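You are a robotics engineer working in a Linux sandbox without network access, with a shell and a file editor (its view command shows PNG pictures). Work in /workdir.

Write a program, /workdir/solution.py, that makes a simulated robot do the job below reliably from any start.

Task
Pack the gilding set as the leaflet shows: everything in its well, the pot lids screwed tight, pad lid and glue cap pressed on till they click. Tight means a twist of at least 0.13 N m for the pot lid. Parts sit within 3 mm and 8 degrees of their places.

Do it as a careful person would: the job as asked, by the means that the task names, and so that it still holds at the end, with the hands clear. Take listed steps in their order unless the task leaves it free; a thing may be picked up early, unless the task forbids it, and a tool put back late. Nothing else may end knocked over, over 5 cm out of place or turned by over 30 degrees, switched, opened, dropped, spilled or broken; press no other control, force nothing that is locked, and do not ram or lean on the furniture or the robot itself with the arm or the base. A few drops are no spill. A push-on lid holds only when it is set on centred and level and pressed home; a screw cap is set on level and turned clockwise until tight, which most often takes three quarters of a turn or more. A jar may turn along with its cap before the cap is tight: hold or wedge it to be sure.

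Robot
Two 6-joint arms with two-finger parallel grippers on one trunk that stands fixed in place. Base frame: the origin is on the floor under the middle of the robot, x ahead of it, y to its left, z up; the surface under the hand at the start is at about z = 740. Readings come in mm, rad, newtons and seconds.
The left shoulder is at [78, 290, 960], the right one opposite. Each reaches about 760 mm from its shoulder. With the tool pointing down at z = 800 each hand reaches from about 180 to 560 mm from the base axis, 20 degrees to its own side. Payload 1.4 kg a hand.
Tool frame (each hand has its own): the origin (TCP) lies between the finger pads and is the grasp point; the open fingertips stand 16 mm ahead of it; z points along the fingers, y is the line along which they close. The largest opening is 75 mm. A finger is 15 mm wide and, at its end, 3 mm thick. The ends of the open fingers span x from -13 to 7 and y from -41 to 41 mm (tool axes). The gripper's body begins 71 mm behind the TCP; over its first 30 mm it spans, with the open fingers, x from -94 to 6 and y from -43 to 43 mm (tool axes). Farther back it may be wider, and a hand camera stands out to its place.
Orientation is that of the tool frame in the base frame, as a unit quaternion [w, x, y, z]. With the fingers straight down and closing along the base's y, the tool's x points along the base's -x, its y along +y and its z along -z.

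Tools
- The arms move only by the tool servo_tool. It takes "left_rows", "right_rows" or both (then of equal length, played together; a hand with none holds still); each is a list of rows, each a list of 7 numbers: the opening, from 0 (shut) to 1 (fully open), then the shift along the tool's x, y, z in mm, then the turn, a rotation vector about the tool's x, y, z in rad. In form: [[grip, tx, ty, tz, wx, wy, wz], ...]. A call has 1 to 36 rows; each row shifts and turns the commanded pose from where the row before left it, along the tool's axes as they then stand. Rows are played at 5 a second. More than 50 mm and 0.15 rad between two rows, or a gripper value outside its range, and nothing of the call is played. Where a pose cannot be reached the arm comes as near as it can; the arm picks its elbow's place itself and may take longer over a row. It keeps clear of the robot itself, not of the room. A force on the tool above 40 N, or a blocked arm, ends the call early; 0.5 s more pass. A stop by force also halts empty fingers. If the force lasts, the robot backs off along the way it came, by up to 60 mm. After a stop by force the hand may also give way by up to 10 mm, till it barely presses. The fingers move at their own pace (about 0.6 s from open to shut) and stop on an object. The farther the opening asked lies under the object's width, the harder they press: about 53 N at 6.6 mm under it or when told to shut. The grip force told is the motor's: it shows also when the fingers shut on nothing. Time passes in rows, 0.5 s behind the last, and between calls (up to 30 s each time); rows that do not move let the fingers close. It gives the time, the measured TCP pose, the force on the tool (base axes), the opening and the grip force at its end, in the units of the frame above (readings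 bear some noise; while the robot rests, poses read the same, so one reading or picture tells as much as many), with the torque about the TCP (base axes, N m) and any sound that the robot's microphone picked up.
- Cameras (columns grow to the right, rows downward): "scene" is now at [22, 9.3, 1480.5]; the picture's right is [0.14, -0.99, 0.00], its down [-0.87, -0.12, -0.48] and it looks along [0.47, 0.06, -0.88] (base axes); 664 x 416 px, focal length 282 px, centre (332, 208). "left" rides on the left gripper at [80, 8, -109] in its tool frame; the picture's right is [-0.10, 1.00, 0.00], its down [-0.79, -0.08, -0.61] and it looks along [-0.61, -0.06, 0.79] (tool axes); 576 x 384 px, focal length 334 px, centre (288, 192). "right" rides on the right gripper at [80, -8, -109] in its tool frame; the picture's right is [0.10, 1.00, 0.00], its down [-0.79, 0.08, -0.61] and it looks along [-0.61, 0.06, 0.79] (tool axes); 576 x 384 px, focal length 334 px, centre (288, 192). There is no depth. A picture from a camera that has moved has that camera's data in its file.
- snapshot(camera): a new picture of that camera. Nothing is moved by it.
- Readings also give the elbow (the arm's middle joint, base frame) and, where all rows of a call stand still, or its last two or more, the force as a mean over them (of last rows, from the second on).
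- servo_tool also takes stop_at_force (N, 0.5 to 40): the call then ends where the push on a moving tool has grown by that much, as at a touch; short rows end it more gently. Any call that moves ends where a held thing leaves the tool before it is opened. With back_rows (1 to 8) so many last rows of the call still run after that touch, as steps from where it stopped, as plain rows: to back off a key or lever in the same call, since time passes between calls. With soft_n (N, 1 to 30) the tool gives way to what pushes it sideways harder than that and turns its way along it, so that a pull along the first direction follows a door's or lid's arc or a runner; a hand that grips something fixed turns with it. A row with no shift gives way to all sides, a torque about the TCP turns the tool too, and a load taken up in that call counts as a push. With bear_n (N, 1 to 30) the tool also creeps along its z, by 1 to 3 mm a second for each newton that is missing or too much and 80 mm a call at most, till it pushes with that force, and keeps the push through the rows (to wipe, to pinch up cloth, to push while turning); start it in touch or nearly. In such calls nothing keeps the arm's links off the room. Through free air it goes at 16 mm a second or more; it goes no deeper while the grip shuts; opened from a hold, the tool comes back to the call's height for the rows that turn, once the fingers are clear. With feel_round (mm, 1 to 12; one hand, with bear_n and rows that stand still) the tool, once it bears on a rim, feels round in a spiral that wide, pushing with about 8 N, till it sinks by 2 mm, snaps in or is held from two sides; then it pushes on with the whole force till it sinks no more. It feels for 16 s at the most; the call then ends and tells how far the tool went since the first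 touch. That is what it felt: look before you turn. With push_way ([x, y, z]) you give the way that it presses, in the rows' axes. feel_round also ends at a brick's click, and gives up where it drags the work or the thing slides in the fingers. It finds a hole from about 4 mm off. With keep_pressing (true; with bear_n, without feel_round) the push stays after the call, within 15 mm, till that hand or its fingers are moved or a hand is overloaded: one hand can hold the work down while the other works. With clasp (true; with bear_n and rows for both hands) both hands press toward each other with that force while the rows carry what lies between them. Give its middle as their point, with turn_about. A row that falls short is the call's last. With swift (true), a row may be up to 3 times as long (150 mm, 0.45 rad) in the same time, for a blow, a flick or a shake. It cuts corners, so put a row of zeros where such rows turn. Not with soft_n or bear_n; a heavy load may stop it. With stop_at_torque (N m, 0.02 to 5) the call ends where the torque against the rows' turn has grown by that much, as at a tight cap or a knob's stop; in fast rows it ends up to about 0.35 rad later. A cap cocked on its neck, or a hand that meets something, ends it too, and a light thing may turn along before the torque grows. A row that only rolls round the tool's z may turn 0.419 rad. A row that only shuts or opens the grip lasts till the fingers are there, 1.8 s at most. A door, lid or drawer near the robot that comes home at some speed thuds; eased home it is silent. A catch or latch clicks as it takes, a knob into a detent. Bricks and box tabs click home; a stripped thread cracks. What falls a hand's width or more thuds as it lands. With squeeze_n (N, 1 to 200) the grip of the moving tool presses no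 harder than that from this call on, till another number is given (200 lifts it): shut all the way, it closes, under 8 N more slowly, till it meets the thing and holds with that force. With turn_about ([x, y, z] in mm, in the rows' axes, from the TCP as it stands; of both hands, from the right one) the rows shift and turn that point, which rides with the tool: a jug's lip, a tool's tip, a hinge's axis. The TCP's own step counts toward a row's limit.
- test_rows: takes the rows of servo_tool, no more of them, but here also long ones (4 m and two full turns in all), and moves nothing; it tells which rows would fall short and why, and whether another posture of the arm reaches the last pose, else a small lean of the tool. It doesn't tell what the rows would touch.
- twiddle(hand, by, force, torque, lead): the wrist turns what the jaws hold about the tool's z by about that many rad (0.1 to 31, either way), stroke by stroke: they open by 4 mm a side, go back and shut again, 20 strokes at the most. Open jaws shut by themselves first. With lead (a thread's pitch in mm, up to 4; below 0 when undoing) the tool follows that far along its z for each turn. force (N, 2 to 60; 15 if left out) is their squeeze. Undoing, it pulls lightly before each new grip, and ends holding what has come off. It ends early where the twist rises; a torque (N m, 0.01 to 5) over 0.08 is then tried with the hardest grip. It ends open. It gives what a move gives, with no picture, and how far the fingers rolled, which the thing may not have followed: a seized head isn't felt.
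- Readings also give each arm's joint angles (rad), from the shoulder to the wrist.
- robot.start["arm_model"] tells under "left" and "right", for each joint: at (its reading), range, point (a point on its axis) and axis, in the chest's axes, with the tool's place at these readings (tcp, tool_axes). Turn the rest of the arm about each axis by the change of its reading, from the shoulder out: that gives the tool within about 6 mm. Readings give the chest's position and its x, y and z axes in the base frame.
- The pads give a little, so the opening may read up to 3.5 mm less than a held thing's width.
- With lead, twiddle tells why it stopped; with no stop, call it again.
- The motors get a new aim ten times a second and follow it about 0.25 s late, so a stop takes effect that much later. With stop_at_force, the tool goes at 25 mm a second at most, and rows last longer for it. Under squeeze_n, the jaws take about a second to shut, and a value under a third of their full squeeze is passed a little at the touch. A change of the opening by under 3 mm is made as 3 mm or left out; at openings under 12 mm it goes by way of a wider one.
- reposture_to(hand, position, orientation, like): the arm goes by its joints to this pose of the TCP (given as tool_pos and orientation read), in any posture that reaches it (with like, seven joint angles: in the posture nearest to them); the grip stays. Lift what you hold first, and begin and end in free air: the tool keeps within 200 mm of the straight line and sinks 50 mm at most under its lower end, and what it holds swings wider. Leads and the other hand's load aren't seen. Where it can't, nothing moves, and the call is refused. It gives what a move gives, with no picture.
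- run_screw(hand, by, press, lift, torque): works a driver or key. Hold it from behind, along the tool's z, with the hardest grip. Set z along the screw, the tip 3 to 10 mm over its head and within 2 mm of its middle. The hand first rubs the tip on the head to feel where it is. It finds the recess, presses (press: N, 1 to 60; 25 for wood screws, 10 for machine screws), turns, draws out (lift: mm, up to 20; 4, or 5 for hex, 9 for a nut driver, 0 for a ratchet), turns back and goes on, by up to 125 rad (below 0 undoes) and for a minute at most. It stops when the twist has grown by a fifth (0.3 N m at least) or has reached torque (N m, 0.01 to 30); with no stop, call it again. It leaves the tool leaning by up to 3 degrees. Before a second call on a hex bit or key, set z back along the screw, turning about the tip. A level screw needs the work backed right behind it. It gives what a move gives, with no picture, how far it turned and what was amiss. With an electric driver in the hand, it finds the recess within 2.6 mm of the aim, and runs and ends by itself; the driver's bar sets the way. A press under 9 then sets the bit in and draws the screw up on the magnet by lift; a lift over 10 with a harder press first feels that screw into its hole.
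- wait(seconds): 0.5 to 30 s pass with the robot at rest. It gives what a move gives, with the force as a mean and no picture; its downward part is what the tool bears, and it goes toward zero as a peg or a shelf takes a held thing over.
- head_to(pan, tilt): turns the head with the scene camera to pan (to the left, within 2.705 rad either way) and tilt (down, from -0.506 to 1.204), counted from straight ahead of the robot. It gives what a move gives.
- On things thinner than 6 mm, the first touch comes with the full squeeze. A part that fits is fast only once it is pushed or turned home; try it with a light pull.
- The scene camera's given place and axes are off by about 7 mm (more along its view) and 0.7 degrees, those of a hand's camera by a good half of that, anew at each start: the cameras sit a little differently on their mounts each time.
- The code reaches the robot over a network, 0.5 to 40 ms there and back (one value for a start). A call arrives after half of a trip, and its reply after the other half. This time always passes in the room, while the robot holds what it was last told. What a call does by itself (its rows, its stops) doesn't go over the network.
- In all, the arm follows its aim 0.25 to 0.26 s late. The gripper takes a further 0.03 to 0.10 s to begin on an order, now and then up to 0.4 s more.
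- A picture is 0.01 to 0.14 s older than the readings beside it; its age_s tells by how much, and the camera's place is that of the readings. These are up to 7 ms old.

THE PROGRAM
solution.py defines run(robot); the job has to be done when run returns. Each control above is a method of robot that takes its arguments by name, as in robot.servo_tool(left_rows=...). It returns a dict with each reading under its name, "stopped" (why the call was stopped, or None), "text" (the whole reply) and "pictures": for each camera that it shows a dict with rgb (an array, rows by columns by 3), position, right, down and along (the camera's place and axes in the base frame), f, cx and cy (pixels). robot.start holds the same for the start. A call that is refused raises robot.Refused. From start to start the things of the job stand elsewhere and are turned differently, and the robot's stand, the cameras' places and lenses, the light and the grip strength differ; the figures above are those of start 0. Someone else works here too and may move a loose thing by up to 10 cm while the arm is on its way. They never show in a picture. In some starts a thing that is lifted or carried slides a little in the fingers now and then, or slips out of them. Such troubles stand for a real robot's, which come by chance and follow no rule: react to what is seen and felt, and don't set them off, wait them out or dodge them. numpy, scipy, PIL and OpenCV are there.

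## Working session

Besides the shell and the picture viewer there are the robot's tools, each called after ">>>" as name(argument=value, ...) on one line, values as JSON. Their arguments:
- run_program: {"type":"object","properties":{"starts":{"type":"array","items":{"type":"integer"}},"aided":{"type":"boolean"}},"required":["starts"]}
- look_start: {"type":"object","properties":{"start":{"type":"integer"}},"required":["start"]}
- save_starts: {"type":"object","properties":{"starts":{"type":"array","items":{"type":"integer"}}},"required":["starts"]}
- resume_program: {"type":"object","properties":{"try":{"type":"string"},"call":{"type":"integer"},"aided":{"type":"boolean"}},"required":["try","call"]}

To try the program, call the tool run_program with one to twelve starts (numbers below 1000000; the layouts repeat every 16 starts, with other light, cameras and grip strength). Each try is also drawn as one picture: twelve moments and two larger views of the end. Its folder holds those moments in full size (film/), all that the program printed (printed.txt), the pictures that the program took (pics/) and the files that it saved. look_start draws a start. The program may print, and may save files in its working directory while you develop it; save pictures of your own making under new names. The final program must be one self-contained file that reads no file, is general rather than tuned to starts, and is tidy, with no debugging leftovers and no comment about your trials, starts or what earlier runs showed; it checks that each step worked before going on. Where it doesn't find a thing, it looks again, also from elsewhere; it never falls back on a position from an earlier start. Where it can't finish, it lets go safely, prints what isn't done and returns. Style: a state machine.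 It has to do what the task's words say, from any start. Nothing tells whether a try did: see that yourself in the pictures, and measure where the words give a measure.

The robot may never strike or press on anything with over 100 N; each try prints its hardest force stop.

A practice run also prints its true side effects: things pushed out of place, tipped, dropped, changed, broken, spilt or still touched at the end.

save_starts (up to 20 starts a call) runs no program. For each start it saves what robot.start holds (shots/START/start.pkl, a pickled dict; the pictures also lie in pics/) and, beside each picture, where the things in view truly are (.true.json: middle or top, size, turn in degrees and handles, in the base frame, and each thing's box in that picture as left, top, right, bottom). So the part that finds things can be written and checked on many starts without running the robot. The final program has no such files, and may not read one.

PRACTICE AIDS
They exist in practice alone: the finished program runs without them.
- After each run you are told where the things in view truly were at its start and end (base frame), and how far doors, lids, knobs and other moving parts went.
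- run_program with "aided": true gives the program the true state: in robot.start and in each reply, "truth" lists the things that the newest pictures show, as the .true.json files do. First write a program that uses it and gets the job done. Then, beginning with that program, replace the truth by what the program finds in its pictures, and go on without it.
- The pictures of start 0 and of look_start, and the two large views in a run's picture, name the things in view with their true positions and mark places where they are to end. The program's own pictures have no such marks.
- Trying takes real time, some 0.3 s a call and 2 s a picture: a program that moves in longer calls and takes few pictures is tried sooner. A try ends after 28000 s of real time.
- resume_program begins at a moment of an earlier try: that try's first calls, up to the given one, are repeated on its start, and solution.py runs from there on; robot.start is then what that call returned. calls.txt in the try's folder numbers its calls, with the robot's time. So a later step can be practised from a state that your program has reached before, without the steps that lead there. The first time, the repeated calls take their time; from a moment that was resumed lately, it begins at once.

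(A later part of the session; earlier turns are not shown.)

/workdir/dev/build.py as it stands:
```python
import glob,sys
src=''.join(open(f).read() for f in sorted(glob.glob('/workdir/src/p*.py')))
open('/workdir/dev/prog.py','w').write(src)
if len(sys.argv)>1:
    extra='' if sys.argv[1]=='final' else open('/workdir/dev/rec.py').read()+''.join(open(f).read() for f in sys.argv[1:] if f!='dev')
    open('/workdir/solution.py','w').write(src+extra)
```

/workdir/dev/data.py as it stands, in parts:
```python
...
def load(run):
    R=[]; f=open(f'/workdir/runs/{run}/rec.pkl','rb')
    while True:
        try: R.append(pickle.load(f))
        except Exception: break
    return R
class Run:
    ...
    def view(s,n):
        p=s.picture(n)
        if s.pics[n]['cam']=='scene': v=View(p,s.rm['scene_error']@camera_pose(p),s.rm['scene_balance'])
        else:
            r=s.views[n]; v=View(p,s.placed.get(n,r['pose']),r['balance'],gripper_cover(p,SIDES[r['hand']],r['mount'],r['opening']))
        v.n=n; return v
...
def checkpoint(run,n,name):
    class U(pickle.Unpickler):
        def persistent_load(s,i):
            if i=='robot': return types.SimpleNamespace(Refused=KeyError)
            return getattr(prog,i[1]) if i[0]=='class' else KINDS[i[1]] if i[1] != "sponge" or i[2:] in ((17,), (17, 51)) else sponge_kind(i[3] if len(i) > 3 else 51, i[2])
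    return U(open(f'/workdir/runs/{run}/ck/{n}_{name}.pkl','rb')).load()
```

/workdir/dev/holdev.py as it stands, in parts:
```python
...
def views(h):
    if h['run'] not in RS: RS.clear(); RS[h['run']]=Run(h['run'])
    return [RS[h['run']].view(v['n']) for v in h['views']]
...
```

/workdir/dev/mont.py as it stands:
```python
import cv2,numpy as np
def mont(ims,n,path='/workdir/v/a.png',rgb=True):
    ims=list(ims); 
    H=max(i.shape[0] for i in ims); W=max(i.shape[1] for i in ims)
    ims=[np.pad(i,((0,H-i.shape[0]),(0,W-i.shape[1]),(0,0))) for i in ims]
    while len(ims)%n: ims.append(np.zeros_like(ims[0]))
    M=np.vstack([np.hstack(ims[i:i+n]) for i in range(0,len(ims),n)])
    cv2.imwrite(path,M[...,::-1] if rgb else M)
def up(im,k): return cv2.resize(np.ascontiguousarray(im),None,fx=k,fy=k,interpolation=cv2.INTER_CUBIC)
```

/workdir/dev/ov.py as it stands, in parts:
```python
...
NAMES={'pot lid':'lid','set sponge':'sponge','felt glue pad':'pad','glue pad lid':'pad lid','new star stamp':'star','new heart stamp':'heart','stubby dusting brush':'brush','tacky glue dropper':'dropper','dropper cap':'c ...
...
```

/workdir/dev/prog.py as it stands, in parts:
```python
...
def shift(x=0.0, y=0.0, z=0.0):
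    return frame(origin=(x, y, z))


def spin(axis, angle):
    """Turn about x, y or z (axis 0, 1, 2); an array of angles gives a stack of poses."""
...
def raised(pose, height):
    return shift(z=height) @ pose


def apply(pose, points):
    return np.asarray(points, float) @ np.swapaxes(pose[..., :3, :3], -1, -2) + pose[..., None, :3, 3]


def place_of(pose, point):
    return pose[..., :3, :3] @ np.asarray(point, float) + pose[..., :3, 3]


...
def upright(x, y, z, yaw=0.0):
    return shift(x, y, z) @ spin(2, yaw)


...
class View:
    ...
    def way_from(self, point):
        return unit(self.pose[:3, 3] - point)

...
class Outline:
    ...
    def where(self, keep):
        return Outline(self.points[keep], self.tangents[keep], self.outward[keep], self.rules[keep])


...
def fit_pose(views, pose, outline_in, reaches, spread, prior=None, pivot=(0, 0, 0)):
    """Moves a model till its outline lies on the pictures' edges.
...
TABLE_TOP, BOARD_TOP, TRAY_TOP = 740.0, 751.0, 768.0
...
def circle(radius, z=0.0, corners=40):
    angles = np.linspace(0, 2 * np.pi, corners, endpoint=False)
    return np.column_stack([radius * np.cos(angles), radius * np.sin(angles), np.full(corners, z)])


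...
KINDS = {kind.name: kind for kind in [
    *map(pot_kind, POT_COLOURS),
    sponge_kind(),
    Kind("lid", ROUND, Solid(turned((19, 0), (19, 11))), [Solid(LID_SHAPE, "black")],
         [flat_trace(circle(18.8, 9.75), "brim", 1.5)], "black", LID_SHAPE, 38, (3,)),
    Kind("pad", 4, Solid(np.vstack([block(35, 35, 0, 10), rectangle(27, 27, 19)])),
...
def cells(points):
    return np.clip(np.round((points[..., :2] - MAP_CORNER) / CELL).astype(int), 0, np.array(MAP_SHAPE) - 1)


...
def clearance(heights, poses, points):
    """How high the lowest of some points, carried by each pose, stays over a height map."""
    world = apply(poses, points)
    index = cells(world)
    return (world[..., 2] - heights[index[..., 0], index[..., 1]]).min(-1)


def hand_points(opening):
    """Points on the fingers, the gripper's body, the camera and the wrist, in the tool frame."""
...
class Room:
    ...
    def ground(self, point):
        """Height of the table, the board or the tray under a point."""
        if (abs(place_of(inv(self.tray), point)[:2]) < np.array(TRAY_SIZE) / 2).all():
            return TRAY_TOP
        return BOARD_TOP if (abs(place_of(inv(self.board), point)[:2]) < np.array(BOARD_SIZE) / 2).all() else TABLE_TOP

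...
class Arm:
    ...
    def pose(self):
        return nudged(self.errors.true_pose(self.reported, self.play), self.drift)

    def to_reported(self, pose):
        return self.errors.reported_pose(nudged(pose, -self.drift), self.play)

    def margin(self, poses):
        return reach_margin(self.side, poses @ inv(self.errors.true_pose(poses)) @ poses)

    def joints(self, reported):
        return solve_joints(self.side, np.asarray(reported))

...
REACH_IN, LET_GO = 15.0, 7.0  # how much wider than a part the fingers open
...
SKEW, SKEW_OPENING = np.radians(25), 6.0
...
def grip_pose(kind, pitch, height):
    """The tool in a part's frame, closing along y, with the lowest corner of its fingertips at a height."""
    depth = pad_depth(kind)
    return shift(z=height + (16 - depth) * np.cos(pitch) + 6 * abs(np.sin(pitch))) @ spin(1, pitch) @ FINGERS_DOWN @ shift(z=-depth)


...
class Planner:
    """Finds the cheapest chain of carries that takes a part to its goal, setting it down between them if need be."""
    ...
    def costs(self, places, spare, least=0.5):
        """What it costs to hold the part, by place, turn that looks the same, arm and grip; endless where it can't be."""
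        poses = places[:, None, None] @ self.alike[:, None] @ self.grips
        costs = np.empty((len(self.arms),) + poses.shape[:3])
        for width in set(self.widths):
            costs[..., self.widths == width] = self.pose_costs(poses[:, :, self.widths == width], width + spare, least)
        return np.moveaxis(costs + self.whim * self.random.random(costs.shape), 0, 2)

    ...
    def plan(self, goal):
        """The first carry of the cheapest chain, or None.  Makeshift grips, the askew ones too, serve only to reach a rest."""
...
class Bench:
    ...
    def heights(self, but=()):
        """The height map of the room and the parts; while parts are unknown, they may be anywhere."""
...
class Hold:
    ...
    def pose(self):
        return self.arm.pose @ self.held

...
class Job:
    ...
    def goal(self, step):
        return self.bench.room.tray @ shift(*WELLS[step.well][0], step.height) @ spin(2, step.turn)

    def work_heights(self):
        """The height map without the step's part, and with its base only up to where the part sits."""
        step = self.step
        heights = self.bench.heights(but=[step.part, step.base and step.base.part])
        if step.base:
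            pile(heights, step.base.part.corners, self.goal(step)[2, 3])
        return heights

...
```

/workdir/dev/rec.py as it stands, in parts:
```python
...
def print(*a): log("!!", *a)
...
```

>>> resume_program(try="032_start74", call=1044, aided=true)

```text
start 74: the program ran to its end; ended at 1673 s after 38 calls; force stops 0; side effects: kit glue is still touched; kit glue cap is still touched; picture: runs/033_start74/film.png
truly, at the start (base frame, mm): magenta flake pot middle [337.0, 497.0, 755.0], turned -57.0 degrees; gold flake pot middle [454.0, 449.0, 766.0], turned -111.0 degrees; blue flake pot middle [590.0, 294.0, 766.0], turned 81.0 degrees; green flake pot middle [547.0, 453.0, 766.0], turned 123.0 degrees; set sponge middle [321.0, -19.0, 752.0], turned 33.0 degrees; set sponge middle [420.0, -174.0, 763.0], turned -177.0 degrees; felt glue pad middle [538.0, -82.0, 760.0], turned -114.0 degrees; new star stamp middle [425.0, -242.0, 772.0], turned 158.0 degrees; new heart stamp middle [525.0, -256.0, 772.0], turned -38.0 degrees; tacky glue dropper middle [698.0, -172.0, 752.0], turned -90.0 degrees; stubby dusting brush middle [454.0, -313.0, 771.0], turned 48.0 degrees; pot lid middle [382.0, 400.0, 756.0], turned -90.0 degrees; pot lid middle [417.0, 158.0, 756.0], turned -76.0 degrees; pot lid middle [678.0, 357.0, 745.0], turned -19.0 degrees; dropper cap middle [555.0, -313.0, 748.0], turned 10.0 degrees; gilding set project board middle [497.0, 100.0, 748.0], turned -90.0 degrees
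truly, at the end (base frame, mm): magenta flake pot middle [572.0, 202.0, 771.0], turned -92.0 degrees; gold flake pot middle [572.0, 134.0, 771.0], turned 178.0 degrees; blue flake pot middle [572.0, 66.0, 771.0], turned 88.0 degrees; green flake pot middle [572.0, -2.0, 771.0], turned 88.0 degrees; set sponge middle [497.0, 223.0, 768.0], turned 90.0 degrees; set sponge middle [497.0, 189.0, 768.0], turned -90.0 degrees; felt glue pad middle [498.0, 144.0, 772.0], turned 90.0 degrees; new star stamp middle [498.0, 99.0, 777.0], turned -90.0 degrees; new heart stamp middle [497.0, 58.0, 777.0], turned -90.0 degrees; tacky glue dropper middle [501.0, 18.0, 787.0], turned -45.0 degrees; stubby dusting brush middle [497.0, -21.0, 788.0], turned 3.0 degrees; pot lid middle [572.0, 66.0, 782.0], turned 43.0 degrees; pot lid middle [572.0, 202.0, 782.0], turned -153.0 degrees; pot lid middle [572.0, 134.0, 782.0], turned -171.0 degrees; pot lid middle [572.0, -2.0, 782.0], turned 71.0 degrees; glue pad lid middle [498.0, 144.0, 779.0], turned -180.0 degrees
```

```bash
cd /workdir; cut -c1-170 runs/033_start74/log.txt
```

```text
PRESS [1047] t1639 real1647 cap onto the dropper
   watch cap v1049 drift [ 0.2  0.   0.4  0.  -0.6 -0.1] s0.74 n23 moved [-0.4  0.  -0.2  0.   0.   0. ] 
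        truth [('tacky gl', [498.0, 19.0, 786.0], 0)] [491.3  15.9 833.4]
   watch cap v1051 drift [ 0.4  0.7  0.4 -0.  -0.5 -0.1] s0.71 n22 moved [0. 0. 0. 0. 0. 0.] 
        truth [('tacky gl', [498.0, 19.0, 786.0], 0)] [490.8  15.2 825.5]
   watch cap v1053 drift [ 0.3  0.6  0.6 -0.  -0.5 -0. ] s0.91 n29 moved [ 4.1  0.2 -5.   0.  -0.1 -0. ] 
        truth [('tacky gl', [498.0, 19.0, 786.0], 0)] [491.   15.6 828.7]
     push [1055] [-0.  -0.  -0.3] err [-1.6 -1.4 11.4 -0.1  0.3 -0.2] F [-0.1 -2.1  0.5] T [0.01 0.02 0.03] w 14.8
        truth [('tacky gl', [498.0, 19.0, 786.0], 0)] [488.5  13.3 809.4] [482.2  17.5 824.1]
     push [1057] [-0.  -0.  -0.7] err [ 0.1 -0.6  3.3 -0.  -0.3 -0.5] F [-1.5 -1.1  0.9] T [-0.02 -0.03  0.01] w 14.8
        truth [('tacky gl', [498.0, 18.0, 786.0], 0)] [490.2  14.1 801.3] [483.8  18.4 815.9]
     push [1059] [-0.  -0.  -2.5] err [ 0.3 -0.5  2.   0.1 -0.4 -0.2] F [1.4 2.5 3.9] T [0.01 0.09 0.  ] w 14.8
        truth [('tacky gl', [498.0, 18.0, 786.0], 0)] [490.4  14.2 800. ] [483.9  18.4 814.7]
     push [1061] [-0. -0. -5.] err [-0.3 -0.5  0.2  0.1 -0.7 -0.4] F [-1.  -0.9  5.9] T [ 0.   -0.01  0.01] w 14.8
        truth [('tacky gl', [498.0, 18.0, 786.0], 0)] [489.8  14.3 798.2] [483.3  18.4 812.8]
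     push [1063] [-0. -0. -8.] err [-0.9  0.6 -1.1  0.5 -0.7 -0.3] F [1.6 1.9 9.5] T [-0.01  0.04 -0.01] w 14.8
        truth [('tacky gl', [498.0, 18.0, 786.0], 0)] [489.2  15.3 796.9] [482.7  19.4 811.5]
     push [1065] [ -0.  -0. -11.] err [-1.6  0.1 -3.1  0.5 -0.7 -0.5] F [-0.3 -1.4 12.9] T [-0.09  0.02  0.  ] w 14.8
        truth [('tacky gl', [498.0, 18.0, 786.0], 0)] [488.5  14.8 794.9] [482.   18.9 809.6]
     push [1067] [ -0.  -0. -14.] err [-2.6  1.  -4.6  0.5 -0.3 -0.6] F [-0.4 -1.6 14.3] T [-0.06  0.01  0.02] w 14.8
        truth [('tacky gl', [498.0, 18.0, 786.0], 0)] [487.5  15.7 793.4] [481.1  19.8 808.1]
     push [1069] [ -0.  -0. -17.] err [-3.1  1.8 -6.   0.4  0.1 -0.6] F [-0.4  0.7 17. ] T [-0.08  0.01 -0.03] w 14.4
        truth [('tacky gl', [498.0, 18.0, 786.0], 0)] [487.   16.5 792. ] [480.7  20.7 806.7]
     push [1071] [ -0.  -0. -20.] err [-4.3  3.  -7.5  0.3  0.3 -0.6] F [-1.1 -0.6 20.4] T [-0.12  0.06  0.02] w 14.4
        truth [('tacky gl', [498.0, 18.0, 786.0], 0)] [485.8  17.7 790.5] [479.5  21.9 805.2]
     push [1073] [ -0.  -0. -23.] err [ -6.    2.8 -10.5  -0.    0.9  -0.8] F [-0.5 -1.3 24.1] T [-0.14  0.02  0.03] w 14.4
        truth [('tacky gl', [498.0, 18.0, 786.0], 0)] [484.   17.5 787.5] [478.   21.8 802.3]
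     push [1075] [ -0.  -0. -26.] err [ -6.7   3.3 -12.5  -0.2   1.3  -1. ] F [ 0.9  0.5 26.3] T [-0.16 -0.03  0.03] w 14.4
        truth [('tacky gl', [498.0, 18.0, 786.0], 0)] [483.4  18.  785.5] [477.4  22.4 800.3]
     push [1077] [ -0.  -0. -29.] err [ -8.3   2.9 -18.2  -0.4   1.7  -1.1] F [ 0.7  0.8 27.6] T [-0.2  -0.12 -0.02] w 14.4
        truth [('tacky gl', [498.0, 18.0, 786.0], 0)] [481.8  17.7 779.8] [475.9  22.1 794.7]
     push [1079] [ -0.  -0. -32.] err [ -9.    3.6 -20.1  -0.3   2.1  -1.3] F [ 0.4 -1.  32.4] T [-0.22 -0.12  0.  ] w 14.4
        truth [('tacky gl', [498.0, 18.0, 786.0], 0)] [481.1  18.3 777.9] [475.3  22.7 792.8]
  [1081 1673.1] servo_tool {'squeeze_n': 59.5} STOP: stopped in row 5 (right hand): the arm was blocked (hand on something outside); the commanded pose is now the measure
!! stopped in row 5 (right hand): the arm was blocked (hand on something outside); the commanded pose is now the measured one
[('tacky gl', [501.0, 17.0, 787.0], 7)]
```

```bash
cd /workdir/dev; python build.py; cat > t1.py <<'E'
from data import *
from mont import *
def why(run,n):
    job=checkpoint(run,n,'inspect'); b=job.bench; step=job.step; R=Run(run)
    f=[f for f in R.fits if f['n']>n][0]; nxt=min(int(x.split('/')[-1].split('_')[0]) for x in glob.glob(f'/workdir/runs/{run}/ck/*') if int(x.split('/')[-1].split('_')[0])>n)
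    j2=checkpoint(run,nxt,'choose'); part=j2.step.part; job=j2; b=job.bench
    P=Planner(b.arms,b.room,job.work_heights(),part,b.random,0)
    print(run,part.kind.name,part.middle,part.pose[:3,2],'board',place_of(inv(b.room.board),part.middle),'leaflet',place_of(inv(b.room.leaflet),part.middle))
    for skew in (0,SKEW,-SKEW,2*SKEW,-2*SKEW):
        st=shift(*part.middle)@spin(2,skew)@shift(*-part.middle)@part.pose
        poses=(st@P.alike[:,None]@P.grips).reshape(-1,4,4); w=np.tile(P.widths,len(P.alike))
        ok=(poses[:,2,2]<-.3)&(abs(poses[:,2,1])<.6); poses,w=poses[ok],w[ok]
        for arm in b.arms:
            m=np.minimum(arm.margin(poses),arm.margin(raised(poses,60))); c=np.array([clearance(P.heights,p,hand_points(x+(15 if skew==0 else 21))) for p,x in zip(poses,w)])
            good=m>.5
            for i in np.argsort(-np.where(good,c,-1e3))[:2]:
                if good[i]:
                    W=apply(poses[i],hand_points(w[i]+15)); k=np.argmin(W[:,2]-P.heights[tuple(cells(W).T)])
                    print(f'  skew {skew:.2f} {arm.hand} margin {m[i]:.1f} clear {c[i]:.1f} tilt {57.3*np.arccos(-poses[i,2,2]):.0f} w {w[i]} at',hand_points(w[i]+15)[k],W[k])
    h=np.clip((P.heights-735)*3,0,255).astype(np.uint8); im=cv2.cvtColor(h,cv2.COLOR_GRAY2RGB); c=cells(part.middle); cv2.circle(im,(int(c[1]),int(c[0])),4,(255,0,0),1)
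    return np.ascontiguousarray(im[100:500,250:750][::-1,::-1])
ims=[why('032_start71',970)]
import os
try: ims.append(why('032_start84',1023))
except Exception as e: print(e, sorted(os.listdir('/workdir/runs/032_start84/ck'),key=lambda s:int(s.split('_')[0]))[-4:])
mont(ims,2)
E
./py t1.py
```

```text
032_start71 cap [662.56 -21.39 748.06] [ 0.99 -0.17  0.01] board [133.1  174.76  -2.94] leaflet [148.37 -65.52   8.06]
  skew 0.00 left margin 4.1 clear -48.8 tilt 55 w 16.0 at [ 104.  -26. -120.] [496.33  -9.96 770.18]
  skew 0.00 left margin 5.0 clear -57.4 tilt 55 w 16.0 at [ 104.   -9. -120.] [491.95   5.72 761.64]
  skew 0.00 right margin 3.6 clear -41.1 tilt 47 w 16.0 at [ 104.   -9. -120.] [499.96 -22.27 777.89]
  skew 0.00 right margin 4.5 clear -41.2 tilt 47 w 16.0 at [ 104.   -9. -120.] [493.06 -21.09 777.85]
  skew 0.44 left margin 1.0 clear -49.6 tilt 47 w 16.0 at [ 104.   26. -120.] [496.82 -22.33 769.39]
  skew 0.44 left margin 2.0 clear -49.7 tilt 47 w 16.0 at [ 104.   26. -120.] [490.07 -24.18 769.35]
  skew 0.44 right margin 3.9 clear -3.7 tilt 50 w 16.0 at [  6.  -18.5  16. ] [667.87 -36.73 737.03]
  skew 0.44 right margin 4.9 clear -3.8 tilt 50 w 16.0 at [  6.  -18.5  16. ] [661.12 -38.58 736.99]
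  skew -0.44 left margin 1.7 clear -18.4 tilt 50 w 16.0 at [  85.   26. -105.] [552.05  80.62 769.13]
  skew -0.44 left margin 1.0 clear -23.8 tilt 55 w 16.0 at [ 104.  -26. -120.] [510.2   49.5  744.18]
  skew -0.44 right margin 3.6 clear -9.5 tilt 47 w 16.0 at [  6.   -21.36   0.  ] [642.92 -34.28 743.  ]
  skew -0.44 right margin 1.8 clear -9.7 tilt 53 w 22.0 at [ 6.  21.5 16. ] [644.18 -10.23 741.34]
  skew 0.87 left margin 1.0 clear -35.2 tilt 53 w 22.0 at [  85.  -26. -105.] [548.64  72.58 752.3 ]
  skew 0.87 left margin 4.8 clear -54.2 tilt 60 w 22.0 at [  85.  -26. -105.] [549.16  72.15 733.29]
  skew 0.87 right margin 1.9 clear -4.1 tilt 48 w 16.0 at [ 6.  15.5  0. ] [644.2  -16.64 752.23]
  skew 0.87 right margin 3.0 clear -9.4 tilt 48 w 16.0 at [ 6.  15.5  8. ] [643.42 -17.3  746.87]
  skew -0.87 left margin 1.1 clear -18.1 tilt 47 w 16.0 at [  85.  -26. -105.] [553.42  80.3  769.39]
  skew -0.87 left margin 0.8 clear -31.8 tilt 50 w 16.0 at [  85.  -26. -105.] [565.73  86.29 755.71]
  skew -0.87 right margin 1.0 clear -3.8 tilt 45 w 22.0 at [ 6.   22.93  8.  ] [644.27  -5.53 747.21]
  skew -0.87 right margin 5.4 clear -4.8 tilt 53 w 22.0 at [ 6.   22.93  8.  ] [644.41  -5.45 746.2 ]
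[Errno 2] No such file or directory: '/workdir/runs/032_start84/ck/1025_choose.pkl' ['1022_check.pkl', '1023_choose.pkl', '1023_inspect.pkl', '1025_finish.pkl']
```

View /workdir/v/a.png

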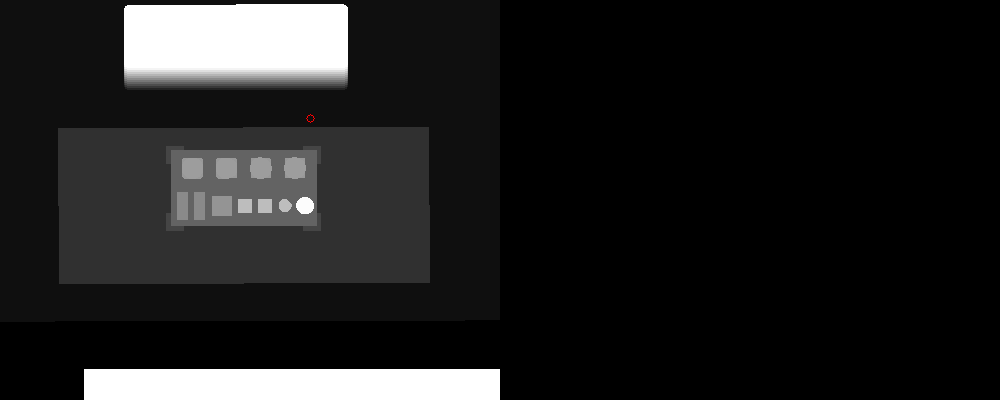

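```bash
cd /workdir/dev; cat > t1.py <<'E'
from data import *
def why(run,n,name,skews):
    job=checkpoint(run,n,name); part=job.step.part; b=job.bench
    P=Planner(b.arms,b.room,job.work_heights(),part,b.random,0)
    print(run,part.kind.name,part.middle,part.pose[:3,2],'board',place_of(inv(b.room.board),part.middle),'leaflet',place_of(inv(b.room.leaflet),part.middle))
    for skew in np.radians(skews):
        st=shift(*part.middle)@spin(2,skew)@shift(*-part.middle)@part.pose
        poses=(st@P.alike[:,None]@P.grips).reshape(-1,4,4); w=np.tile(P.widths,len(P.alike))
        ok=(poses[:,2,2]<-.3)&(abs(poses[:,2,1])<.6); poses,w=poses[ok],w[ok]
        for arm in b.arms:
            m=np.minimum(arm.margin(poses),arm.margin(raised(poses,60))); c=np.array([clearance(P.heights,p,hand_points(x+(15 if skew==0 else 21))) for p,x in zip(poses,w)])
            good=m>1
            for i in np.argsort(-np.where(good,c,-1e3))[:1 if len(skews)>1 else 4]:
                if good[i] and c[i]>-12:
                    W=apply(poses[i],hand_points(w[i]+15)); k=np.argmin(W[:,2]-P.heights[tuple(cells(W).T)])
                    print(f'  skew {57.3*skew:.0f} {arm.hand} margin {m[i]:.1f} clear {c[i]:.1f} tilt {57.3*np.arccos(-poses[i,2,2]):.0f} w {w[i]} at',hand_points(w[i]+15)[k],W[k])
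    return job,P
why('032_start71',977,'choose',[-35,-30,-20,-15,10,15,20,25,30,35,40,45])
job,P=why('032_start84',1025,'finish',[0])
print(P.plan(job.goal(job.step)))
print(P.costs(job.goal(job.step)[None],LET_GO,.3).min(), P.costs(job.step.part.pose[None],REACH_IN).min())
print(KINDS['lid'].grip_heights, {k:v.grip_heights for k,v in KINDS.items()})
E
./py t1.py
```

```text
032_start71 cap [662.56 -21.39 748.06] [ 0.99 -0.17  0.01] board [133.1  174.76  -2.94] leaflet [148.37 -65.52   8.06]
  skew -35 right margin 1.9 clear -9.5 tilt 47 w 16.0 at [  6.   -21.36   0.  ] [640.98 -30.67 743.  ]
  skew -30 right margin 2.9 clear -9.5 tilt 47 w 16.0 at [  6.   -21.36   0.  ] [641.87 -32.52 743.  ]
  skew -20 right margin 4.0 clear -9.5 tilt 47 w 16.0 at [  6.   -21.36   0.  ] [644.11 -35.94 743.  ]
  skew 15 right margin 1.1 clear -7.9 tilt 47 w 16.0 at [  6.  -18.5  16. ] [664.85 -34.22 733.57]
  skew 20 right margin 4.2 clear -3.7 tilt 50 w 16.0 at [  6.  -18.5  16. ] [666.51 -37.13 737.03]
  skew 25 right margin 3.9 clear -3.7 tilt 50 w 16.0 at [  6.  -18.5  16. ] [667.87 -36.73 737.03]
  skew 30 left margin 4.2 clear -11.5 tilt 55 w 16.0 at [  8.  46. -85.] [567.49  17.67 776.24]
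  skew 30 right margin 2.9 clear 1.2 tilt 48 w 16.0 at [ 6.   21.36  0.  ] [644.9   -5.15 752.23]
  skew 35 right margin 2.9 clear 1.2 tilt 48 w 16.0 at [ 6.   21.36  0.  ] [643.55  -6.75 752.23]
  skew 40 right margin 2.8 clear 1.2 tilt 48 w 16.0 at [ 6.   21.36  0.  ] [642.35  -8.47 752.23]
  skew 45 right margin 2.5 clear 1.2 tilt 48 w 16.0 at [ 6.  15.5  0. ] [644.69 -15.06 752.23]
032_start84 lid [690.23 410.87 745.51] [-0. -0.  1.] board [-306.24  288.02   -5.49] leaflet [-276.79   84.28    5.51]
  skew 0 left margin 2.0 clear -1.4 tilt 52 w 38.0 at [ 104.  -26. -120.] [532.38 471.97 749.57]
  skew 0 left margin 5.7 clear -1.6 tilt 52 w 38.0 at [ 104.  -26. -120.] [521.94 429.03 749.44]
  skew 0 left margin 7.4 clear -1.7 tilt 52 w 38.0 at [ 104.  -26. -120.] [522.97 384.86 749.31]
None
0.0 inf
(3,) {'magenta pot': (15, 7), 'gold pot': (15, 7), 'blue pot': (15, 7), 'green pot': (15, 7), 'sponge': (15,), 'lid': (3,), 'pad': (5.5, 3), 'pad lid': (3,), 'star': (25, 16), 'heart': (25, 16), 'brush': (24,), 'dropper': (22,), 'cap': (5, 12)}
```

```bash
cd /workdir/dev; cat > t1.py <<'E'
from data import *
job=checkpoint('032_start84',1025,'finish'); part=job.step.part; b=job.bench; arm=b.arms[0]
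P=Planner(b.arms,b.room,job.work_heights(),part,b.random,0)
for pitch in (30,38,45,48,52):
  for yaw in (-30,-15,0,15,30,45):
    p=shift(*part.pose[:3,3])@spin(2,np.radians(yaw))@grip_pose(part.kind,np.radians(-pitch),3)
    if p[0,2]<0: p=shift(*part.pose[:3,3])@spin(2,np.radians(yaw+180))@grip_pose(part.kind,np.radians(pitch),3) 
    H=hand_points(53); W=apply(p,H); d=W[:,2]-P.heights[tuple(cells(W).T)]; k=d.argmin()
    print(pitch,yaw,p[:3,2],p[:3,0],f'{arm.margin(p):.1f} {arm.margin(raised(p,60)):.1f} {d[k]:.1f}',H[k],W[k],arm.joints(arm.to_reported(p)))
E
./py t1.py | cut -c1-190
```

```text
30 -30 [ 0.43 -0.25 -0.87] [-0.75  0.43 -0.5 ] -7.0 -7.0 -88.6 [-98.  -26.5 -51. ] [723.64 361.   853.04] [-0.24  1.51  0.24  1.    1.18 -0.65]
30 -15 [ 0.48 -0.13 -0.87] [-0.84  0.22 -0.5 ] -7.0 -7.0 -109.5 [-98.  -50.5 -51. ] [729.2  348.16 853.04] [-0.22  1.51  0.24  0.92  1.3  -0.39]
30 0 [ 0.5   0.   -0.87] [-0.87  0.   -0.5 ] -7.0 -7.0 -130.4 [-98.  -50.5 -51. ] [744.11 360.38 853.04] [-0.2   1.51  0.24  0.88  1.43 -0.14]
30 15 [ 0.48  0.13 -0.87] [-0.84 -0.22 -0.5 ] -7.0 -7.0 -51.1 [  6.  -50.5 -50. ] [668.83 352.86 800.17] [-0.18  1.51  0.24  0.87  1.57  0.11]
30 30 [ 0.43  0.25 -0.87] [-0.75 -0.43 -0.5 ] -7.0 -7.0 -89.3 [  6.   -45.45 -38.  ] [687.24 356.68 789.78] [-0.16  1.51  0.24  0.91  1.71  0.36]
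30 45 [ 0.35  0.35 -0.87] [-0.61 -0.61 -0.5 ] -7.0 -7.0 -117.1 [  6.   -45.45 -38.  ] [701.38 357.75 789.78] [-0.14  1.51  0.24  0.97  1.83  0.62]
38 -30 [ 0.53 -0.31 -0.79] [-0.68  0.39 -0.62] -7.0 -7.0 -49.8 [-80.   -47.97 -44.  ] [691.52 354.75 843.24] [-0.27  1.53  0.24  0.87  1.08 -0.64]
38 -15 [ 0.59 -0.16 -0.79] [-0.76  0.2  -0.62] -2.7 -5.9 -77.6 [-80.   -47.97 -44.  ] [706.01 356.99 843.24] [-0.24  1.39  0.54  0.62  1.23 -0.37]
38 0 [ 0.62  0.   -0.79] [-0.79  0.   -0.62] -0.0 -1.4 -102.7 [-98.  -50.5 -51. ] [729.29 360.38 859.84] [-0.21  1.3   0.73  0.47  1.41 -0.13]
38 15 [ 0.59  0.16 -0.79] [-0.76 -0.2  -0.62] 0.3 -1.0 -42.3 [  6.  -50.5 -50. ] [662.47 351.16 795.02] [-0.18  1.29  0.75  0.45  1.59  0.11]
38 30 [ 0.53  0.31 -0.79] [-0.68 -0.39 -0.62] -1.3 -3.2 -93.5 [  6.   -45.45 -38.  ] [682.74 354.08 785.57] [-0.14  1.34  0.64  0.55  1.76  0.34]
38 45 [ 0.44  0.44 -0.79] [-0.56 -0.56 -0.62] -7.0 -7.0 -121.3 [  6.   -45.45 -38.  ] [697.7  354.07 785.57] [-0.11  1.53  0.24  0.84  1.92  0.6 ]
45 -30 [ 0.61 -0.35 -0.71] [-0.61  0.35 -0.71] -1.7 -3.2 -22.1 [-98.  -50.5 -51. ] [687.03 354.42 863.93] [-0.29  1.37  0.61  0.56  0.99 -0.61]
45 -15 [ 0.68 -0.18 -0.71] [-0.68  0.18 -0.71] 2.8 2.1 -49.9 [-98.  -50.5 -51. ] [701.76 355.51 863.93] [-0.26  1.23  0.93  0.28  1.18 -0.35]
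45 0 [ 0.71  0.   -0.71] [-0.71  0.   -0.71] 4.5 4.0 -63.8 [-98.  -50.5 -51. ] [715.69 360.38 863.93] [-0.22  1.18  1.05  0.15  1.38 -0.12]
45 15 [ 0.68  0.18 -0.71] [-0.68 -0.18 -0.71] 4.8 4.2 -47.7 [  6.  -50.5 -50. ] [657.55 349.84 789.68] [-0.17  1.17  1.06  0.13  1.6   0.1 ]
45 30 [ 0.61  0.35 -0.71] [-0.61 -0.35 -0.71] 3.6 3.0 -90.9 [  6.   -45.45 -38.  ] [679.28 352.08 781.2 ] [-0.13  1.2   0.98  0.22  1.81  0.32]
45 45 [ 0.5   0.5  -0.71] [-0.5  -0.5  -0.71] 0.4 -0.6 -118.7 [  6.   -45.45 -38.  ] [694.87 351.25 781.2 ] [-0.09  1.3   0.76  0.44  2.    0.57]
48 -30 [ 0.64 -0.37 -0.67] [-0.58  0.33 -0.74] 0.4 -0.5 3.0 [  6.  -26.5  16. ] [676.73 388.08 743.01] [-0.3   1.32  0.76  0.42  0.96 -0.59]
48 -15 [ 0.72 -0.19 -0.67] [-0.65  0.17 -0.74] 4.3 3.8 -27.9 [-98.  -50.5 -51. ] [696.   357.06 865.13] [-0.26  1.19  1.03  0.16  1.15 -0.34]
48 0 [ 0.74  0.   -0.67] [-0.67  0.   -0.74] 5.9 5.6 -27.9 [-98.  -50.5 -51. ] [709.74 360.38 865.13] [-0.22  1.15  1.15  0.03  1.37 -0.11]
48 15 [ 0.72  0.19 -0.67] [-0.65 -0.17 -0.74] 6.2 5.8 -43.2 [  6.  -50.5 -50. ] [655.64 349.33 787.18] [-0.17  1.14  1.16  0.02  1.6   0.1 ]
48 30 [ 0.64  0.37 -0.67] [-0.58 -0.33 -0.74] 5.0 4.6 -93.0 [  6.   -45.45 -38.  ] [677.95 351.31 779.15] [-0.12  1.17  1.08  0.1   1.83  0.31]
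48 45 [ 0.53  0.53 -0.67] [-0.47 -0.47 -0.74] 2.1 1.5 -120.8 [  6.   -45.45 -38.  ] [693.79 350.16 779.15] [-0.08  1.26  0.88  0.32  2.03  0.56]
52 -30 [ 0.68 -0.39 -0.62] [-0.53  0.31 -0.79] 2.4 1.9 -1.5 [ 104.  -26. -120.] [532.39 472.   749.52] [-0.32  1.27  0.9   0.27  0.91 -0.56]
52 -15 [ 0.76 -0.2  -0.62] [-0.59  0.16 -0.79] 5.9 5.7 -1.5 [ 104.  -26. -120.] [521.95 429.06 749.52] [-0.27  1.16  1.15  0.    1.12 -0.32]
52 0 [ 0.79  0.   -0.62] [-0.62  0.   -0.79] 7.5 7.3 -1.5 [ 104.  -26. -120.] [522.98 384.88 749.52] [-0.22  1.12  1.26 -0.12  1.36 -0.11]
52 15 [ 0.76  0.2  -0.62] [-0.59 -0.16 -0.79] 7.7 7.6 -46.8 [  6.  -50.5 -50. ] [653.31 348.71 783.65] [-0.17  1.11  1.27 -0.14  1.61  0.09]
52 30 [ 0.68  0.39 -0.62] [-0.53 -0.31 -0.79] 6.6 6.4 -88.9 [  6.   -45.45 -38.  ] [676.32 350.37 776.26] [-0.11  1.14  1.2  -0.05  1.85  0.3 ]
52 45 [ 0.56  0.56 -0.62] [-0.44 -0.44 -0.79] 3.9 3.6 -123.7 [  6.   -45.45 -38.  ] [692.46 348.83 776.26] [-0.07  1.22  1.    0.16  2.08  0.53]
```

```bash
cd /workdir; show(){ L=runs/032_start$1/log.txt; n=$(grep -n -F "$2" $L | head -1 | cut -d: -f1); echo "== $1"; p=$(head -n $n $L | grep -n '^INSPECT' | tail -1 | cut -d: -f1); sed -n "$p,$((n+$3))p" $L | sed -E 's/drift \[[^]]*\] //; s/ T \[[^]]*\]//; s/ F \[[^]]*\]//; s/  +/ /g' | cut -c1-135; }; show 82 '!! INSERT' 0 | head -44; show 83 '!! INSERT' 0 | head -32
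```

```text
== 82
INSPECT [723] t1226 real1413 star into its well
 again star v726 r1.12 moved 2 est-true [ 1.6 0.3 -0. ] tilt 1/0 yaw 150/150
 plan right final True w 24/39 pitch 38 z 41 to [441.5 93.4 756. ] margins 8.4 7.5
PICK [726] t1234 real1419 star into its well
 keep star v728 True r1.08 est-true [ 0.7 -1.9 0.4] tilt 1/0 yaw 150/150
 keep star v731 True r0.46 est-true [ 0.6 -1.9 -0. ] tilt 1/0 yaw 151/150
 gripped 23.4 off plan [-0.8 0. 0.1 -0. 0. 0. ]
 watch star v736 s0.49 n57 moved [ 0.6 0.2 0.3 0. -0.1 -0. ] est-true [ 2.2 -2.1 -1.5] tilt 1/0 yaw 151/151
INSERT [736] t1246 real1426 star into its well
 watch star v738 s0.49 n57 moved [-0.4 -0.3 -0.2 -0. -0. -0.1] est-true [0.8 2.7 0.8] tilt 0/1 yaw -91/-91
 watch star v740 s0.45 n53 moved [-0. -0.1 -0. -0. -0. -0. ] est-true [0.9 2.2 1.4] tilt 8/7 yaw -90/-90
 watch star v742 s0.45 n53 moved [ 0.1 0. 0. 0. -0. -0. ] est-true [0.5 2.1 1.2] tilt 8/8 yaw -90/-90
 push [747] [-0. -0. -0.7] err [ 1.7 -3.2 10.7 -6.3 -5.8 -0.1] w 23.4
 push [748] [-0. -0. -0.7] err [ 1.8 -3.2 10.4 -6.3 -5.8 -0.1] w 23.4
 push [749] [-0. -0. -0.7] err [ 2.1 -3. 10.2 -6.3 -5.8 -0.2] w 23.4
 push [750] [-0.8 0.8 -0.7] err [-2.1 4.1 10.2 -5.7 -5.7 0.4] w 23.4
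 push [751] [-0.6 0.6 -1. ] err [-1.7 3.6 10.3 0.3 -0.3 0.3] w 23.4
 push [752] [-0. -0. -3.] err [-0.4 2. 9.2 0.1 0.2 0.1] w 23.4
 push [753] [-0. -0. -2.] err [ 3.2 1.4 9.2 0.6 -0.1 -0.2] w 23.4
 push [754] [-0. -0. -2.] err [ 2.1 3. 9.8 0.6 -0.3 0.1] w 23.4
 push [755] [0. 0. 0.] err [-1.1 -0.7 16.2 -0.5 0.7 -0. ] w 23.4
 watch star v756 s0.58 n66 moved [-0.7 0.1 -0.4 0. 0. 0. ] est-true [0.6 2.9 1.2] tilt 1/1 yaw -90/-90
 watch star v757 s0.57 n65 moved [ 0.1 0. 0.1 -0. 0. 0. ] est-true [0.8 3.3 1.2] tilt 1/1 yaw -90/-90
 watch star v759 s0.51 n60 moved [ 0.3 0.1 0.2 -0.1 0. 0.1] est-true [0.8 3.1 1.2] tilt 8/8 yaw -90/-90
 watch star v761 s0.52 n60 moved [ 0.1 0. 0. -0. 0. 0. ] est-true [0.6 3.4 0.7] tilt 9/9 yaw -91/-91
 push [764] [-0. -0. -0.7] err [-2. 0.8 9.6 6.1 6.3 0. ] w 23.4
 push [765] [ 0.8 -0.8 -0.7] err [ 5. -1.4 9.6 6.3 5.5 -0.3] w 23.4
 push [766] [ 0.6 -0.6 -1. ] err [ 3. 0.9 8.9 1.6 0.3 -0.1] w 23.4
 push [767] [-0. -0. -3.] err [ 2.6 0.7 8.2 1.3 -0.2 -0. ] w 23.4
 push [768] [-0. -0. -2.] err [ 2.5 2.1 8.9 1.3 -0.4 -0. ] w 23.4
 push [769] [-0. -0. -2.] err [ 3.7 3.3 8.3 1.3 -0.4 0.1] w 23.4
 push [770] [0. 0. 0.] err [-0.5 0.3 15.3 0.3 0.7 0.3] w 23.4
 watch star v771 s0.46 n53 moved [-0. -0.1 -0. 0. 0.1 -0.1] est-true [ 0.3 3.8 -0. ] tilt 1/1 yaw -90/-90
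 watch star v772 s0.46 n53 moved [-0.1 0. -0.1 0. 0. -0.1] est-true [0.2 3.8 0.1] tilt 0/1 yaw -90/-90
 watch star v774 s0.49 n57 moved [ 0. -0.1 0. -0. 0.1 -0. ] est-true [ 1. 3.7 -0.1] tilt 8/9 yaw -90/-91
 watch star v776 s0.50 n58 moved [ 0. -0. 0. -0. 0. -0.] est-true [0.1 3.8 0.4] tilt 9/9 yaw -90/-91
 push [780] [-0. -0. -0.7] err [ 0.8 -2.6 10.1 -6.2 -6.2 0. ] w 23.4
 push [781] [-0.8 0.8 -0.7] err [-3. 4.2 10.5 -5.2 -5.7 0.7] w 23.4
 push [782] [-0.6 0.6 -1. ] err [-2.3 4.9 9.6 0.7 -0.2 0.7] w 23.4
 push [783] [-0. -0. -3.] err [-1.4 3.4 8.3 0.7 0.1 0.3] w 23.4
 push [784] [-0. -0. -2.] err [ 1.6 3.1 8.9 1. -0.2 0.1] w 23.4
 push [785] [-0. -0. -2.] err [ 3.3 3.8 9.2 1. -0.5 0.1] w 23.4
 push [786] [0. 0. 0.] err [-0.3 0. 15.3 -0.2 0.4 0. ] w 23.4
== 83
INSPECT [794] t1359 real1585 heart into its well
 again heart v796 r1.10 moved 3 est-true [ 0.8 -2.9 -1.2] tilt 0/0 yaw 104/105
 plan right final True w 24/39 pitch 20 z 42 to [440. -4.5 756. ] margins 4.6 7.4
PICK [796] t1363 real1588 heart into its well
 keep heart v798 True r1.09 est-true [-0.1 -3.3 -1.2] tilt 1/0 yaw 104/105
 keep heart v801 True r1.05 est-true [-0.2 -3.6 -0.8] tilt 2/0 yaw 105/105
 gripped 23.4 off plan [ 0.2 0. 1.2 -0. -0.2 0. ]
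 watch heart v808 s0.91 n99 moved [-1. 0.3 -0.7 0.1 0.6 0. ] est-true [-0.2 -4.7 -2. ] tilt 3/0 yaw 105/105
INSERT [808] t1375 real1607 heart into its well
 watch heart v810 s0.80 n88 moved [-0.1 0.1 -0.1 0.1 -0.1 -0.1] est-true [ 0.4 2.3 -1.4] tilt 0/3 yaw -91/-91
 watch heart v812 s0.80 n87 moved [-0.1 -0. -0. 0.1 -0.2 -0. ] est-true [-0. 2.9 -2. ] tilt 8/6 yaw -90/-90
 watch heart v814 s0.77 n84 moved [ 0. -0. 0. -0. -0.1 0. ] est-true [-0.1 3.2 -1.9] tilt 9/7 yaw -90/-90
 push [815] [-0. -0. -0.7] err [ 1.1 -2.4 7.8 -6.2 -5.8 0.1] w 23.4
 push [816] [-0.8 0.9 -0.7] err [-1.8 5.6 6.8 -5.4 -5.7 0.3] w 23.4
 push [817] [-0.6 0.6 -1. ] err [-1.5 4.5 7.1 0.2 0. -0. ] w 23.4
 push [818] [-0. -0. -3.] err [-0.9 3.4 6.8 0.2 0.2 -0.1] w 23.4
 push [819] [-0. -0. -2.] err [ 0.3 2.8 7. 0.5 0.4 -0.3] w 23.4
 push [820] [-0. -0. -2.] err [ 2.4 3.1 6.2 0.5 -0.2 0.1] w 23.4
 push [821] [0. 0. 0.] err [-0.6 -0.2 14.2 -0.4 0.7 -0.2] w 23.4
 watch heart v822 s0.77 n84 moved [-0.2 0.2 -0.2 -0.2 -0.1 0.3] est-true [-0.5 3.2 -2. ] tilt 1/1 yaw -90/-90
 watch heart v823 s0.79 n86 moved [-0. 0. -0. -0.1 -0.1 0.1] est-true [-0.6 3.2 -2. ] tilt 1/1 yaw -90/-90
 watch heart v825 s0.81 n88 moved [ 0. -0.1 -0. -0. -0.1 -0.1] est-true [-0.6 3.3 -1.9] tilt 8/7 yaw -90/-90
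 watch heart v827 s0.80 n87 moved [-0. -0. -0. -0. -0.1 -0. ] est-true [-0.2 3.3 -2. ] tilt 9/8 yaw -90/-90
 push [828] [-0. -0. -0.7] err [ 1.6 -2.2 10.2 -5.8 -6.2 -0.3] w 23.4
 push [829] [-0.8 0.9 -0.7] err [-6.3 7.3 9. -4.9 -5.5 0.4] w 23.4
 push [830] [-0.6 0.6 -1. ] err [-6.7 7.6 9.8 1. 0.2 0.2] w 23.4
 push [831] [-0. -0. -3.] err [-5.2 5.4 8.7 0.8 0.3 -0. ] w 23.4
 push [832] [-0. -0. -2.] err [-5.2 6.7 9.1 1.2 0.4 0.1] w 23.4
 push [833] [-0. -0. -2.] err [ 8.9 5.1 9.3 1.1 -2.2 -0.1] w 23.4
 push [834] [0. 0. 0.] err [-0.5 -0.7 20. -0.3 -0.2 -0. ] w 23.4
 watch heart v835 s0.84 n91 moved [-0.2 0.1 -0.1 -0.1 -0.2 0.1] est-true [-0.7 4.3 -2.3] tilt 0/0 yaw -90/-90
```

```bash
cd /workdir/dev; cat > t1.py <<'E'
from ov import *
import sys,collections
out=[]
for run in sorted(glob.glob('/workdir/runs/032_start*'))[int(sys.argv[1])::2]:
    R=Run(run.split('/')[-1]); tray=R.room.tray; W=tray@inv(upright(*np.round((tray[:2,3]-[32,0])/50)*50+[32,0],768,-np.pi/2)); last=-99
    for f in R.fits:
        if f['tag']!='watch' or R.room.ground(f['pose'][:3,3])!=TRAY_TOP: continue
        k=KINDS[f['name']]
        if f['n']-last<12 or k.name=='sponge': continue
        mid=place_of(f['pose'],k.middle); c=[place_of(W,t['centre']) for t in R.pics[f['n']]['truth'] or [] if NAMES.get(t['name'])==k.name]
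        if not c: continue
        t=min(c,key=lambda c:norm(c-mid))
        if norm(t-mid)>12: continue
        last=f['n']; v=R.view(f['n']); ray=v.way_from(mid); tool=v.pose@inv(R.views[f['n']]['mount']); x,y,z=tool[:3,:3].T
        res=[]
        for d in (-6,-3,0,3,6):
            g=shift(*d*ray)@f['pose']
            s=np.array([.3*y,.6*np.cross(y,ray),.07*ray]); tu=np.array([.004*x,.004*y,.006*z])
            res.append(fit_pose([v],g,k.outline,(3,2,1.5),block_diag(s.T@s,tu.T@tu),g,k.middle).count)
        s=np.array([.3*y,.6*np.cross(y,ray),4*ray]); fr=fit_pose([v],f['pose'],k.outline,(3,2,1.5,1.5),block_diag(s.T@s,tu.T@tu),f['pose'],k.middle)
        e0=(mid-t)@ray; e1=(place_of(fr.pose,k.middle)-t)@ray
        out.append((k.name,R.run,f['n'],e0,e1,res,ray[2],norm(mid-t-e0*ray)))
pickle.dump(out,open(f'/tmp/d{sys.argv[1]}.pkl','wb'))
E
./py t1.py 0 & ./py t1.py 1; wait; cat > t2.py <<'E'
from data import *
O=sum((pickle.load(open(f'/tmp/d{i}.pkl','rb')) for i in (0,1)),[])
for k in sorted({o[0] for o in O}):
    S=[o for o in O if o[0]==k]; e0=np.array([o[3] for o in S]); e1=np.array([o[4] for o in S]); e2=np.array([o[3]+(np.argmax(np.array(o[5])-.01*np.array([2,1,0,1,2]))-2)*3 for o in S])
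    print(f'{k:12} n{len(S):3} frozen {e0.mean():5.1f}±{e0.std():.1f} max {abs(e0).max():.1f} | free {e1.mean():5.1f}±{e1.std():.1f} | count {e2.mean():5.1f}±{e2.std():.1f} | half {((e0+e1)/2).std():.1f} | across {np.mean([o[7] for o in S]):.1f}')
for o in O:
    if abs(o[3])>2.6: print(o[0],o[1],o[2],f'{o[3]:.1f} {o[4]:.1f}',np.round(o[5]),f'{o[6]:.2f}')
E
./py t2.py
```

```text
blue pot     n 12 frozen  -0.4±1.5 max 2.9 | free   1.0±1.8 | count  -0.1±2.6 | half 1.4 | across 0.9
brush        n 12 frozen  -1.2±1.3 max 3.9 | free  -0.9±0.4 | count  -1.0±1.1 | half 0.8 | across 0.8
dropper      n 12 frozen  -1.2±2.2 max 5.7 | free   0.5±1.6 | count   0.3±1.9 | half 1.8 | across 0.8
gold pot     n 12 frozen   0.1±1.0 max 1.4 | free   1.4±1.1 | count  -0.6±1.8 | half 1.0 | across 0.8
green pot    n 14 frozen  -1.2±1.9 max 6.3 | free  -1.0±2.6 | count  -2.3±2.5 | half 2.1 | across 1.3
heart        n 24 frozen  -1.5±1.9 max 4.8 | free   0.1±2.1 | count   0.5±2.8 | half 1.9 | across 1.1
lid          n 78 frozen  -0.8±1.6 max 5.3 | free  -1.1±1.5 | count  -2.2±3.4 | half 1.3 | across 0.8
magenta pot  n 15 frozen  -0.5±1.3 max 3.3 | free   0.8±1.0 | count   0.3±2.0 | half 0.9 | across 0.7
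pad          n 11 frozen  -0.4±0.9 max 2.2 | free   0.8±2.0 | count  -0.9±3.2 | half 1.2 | across 0.6
pad lid      n 16 frozen   0.0±1.8 max 3.0 | free   0.6±0.7 | count  -0.2±1.7 | half 1.2 | across 1.0
star         n 17 frozen  -1.2±1.7 max 4.1 | free  -0.7±2.3 | count  -1.4±3.2 | half 2.0 | across 1.1
star 032_start71 864 -2.6 -3.6 [ 85. 109. 108.  96.  90.] 0.76
magenta pot 032_start74 105 -3.0 1.5 [101. 148. 161. 168. 169.] 0.61
magenta pot 032_start74 118 -3.3 0.7 [105. 156. 167. 180. 178.] 0.62
lid 032_start80 508 -3.8 -3.4 [64. 80. 79. 76. 69.] 0.33
pad lid 032_start80 734 -3.0 -0.6 [ 60.  95. 107. 108. 105.] 0.47
star 032_start82 771 -3.5 -3.3 [40. 55. 53. 52. 58.] 0.38
star 032_start82 787 -3.2 -4.3 [54. 65. 65. 57. 43.] 0.38
dropper 032_start82 931 -3.0 -0.5 [ 58.  79.  96.  99. 100.] 0.19
blue pot 032_start73 164 -2.9 1.8 [115. 155. 162. 203. 193.] 0.65
green pot 032_start73 189 -3.3 -0.7 [104. 110. 116. 100. 105.] 0.49
lid 032_start76 249 -5.3 -4.8 [60. 59. 59. 55. 54.] 0.25
lid 032_start76 344 -2.9 1.5 [43. 47. 58. 70. 68.] 0.37
lid 032_start76 441 -3.9 -0.7 [27. 49. 63. 62. 59.] 0.23
lid 032_start76 552 -3.0 -1.3 [32. 64. 64. 63. 57.] 0.14
star 032_start76 805 -4.1 -4.3 [ 74.  80.  93.  82. 106.] 0.52
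dropper 032_start76 908 -5.7 -2.2 [69. 65. 79. 97. 96.] 0.06
lid 032_start79 302 -2.9 -0.1 [ 39.  56. 108. 108. 110.] 1.00
lid 032_start79 474 -3.4 -0.3 [54. 63. 77. 82. 75.] 0.37
lid 032_start79 490 -4.1 -0.8 [40. 58. 66. 71. 67.] 0.37
blue pot 032_start81 175 2.8 3.1 [122. 126. 135. 122.  89.] 0.37
heart 032_start83 810 -2.7 0.4 [57. 85. 87. 99. 83.] 0.62
heart 032_start83 822 -3.7 1.1 [50. 73. 83. 95. 93.] 0.62
heart 032_start83 835 -4.8 -4.6 [57. 75. 91. 88. 98.] 0.63
heart 032_start83 850 -4.8 -3.4 [45. 60. 84. 85. 85.] 0.63
heart 032_start83 881 -3.5 -2.1 [51. 69. 74. 69. 64.] 0.57
heart 032_start83 893 -4.1 -4.2 [47. 54. 71. 62. 77.] 0.56
blue pot 032_start85 161 -2.6 -1.1 [122. 127. 139. 117. 101.] 0.33
green pot 032_start85 188 -6.3 -5.3 [147. 139. 138. 147. 124.] 0.33
lid 032_start85 219 -3.5 -2.1 [ 47.  79. 103. 107.  97.] 0.97
lid 032_start85 420 -3.2 -2.2 [42. 52. 54. 52. 51.] 0.46
brush 032_start85 944 -3.9 -0.7 [69. 67. 70. 82. 61.] 0.57
dropper 032_start85 975 -2.8 -2.2 [ 74.  93. 104. 101.  82.] 0.33
```

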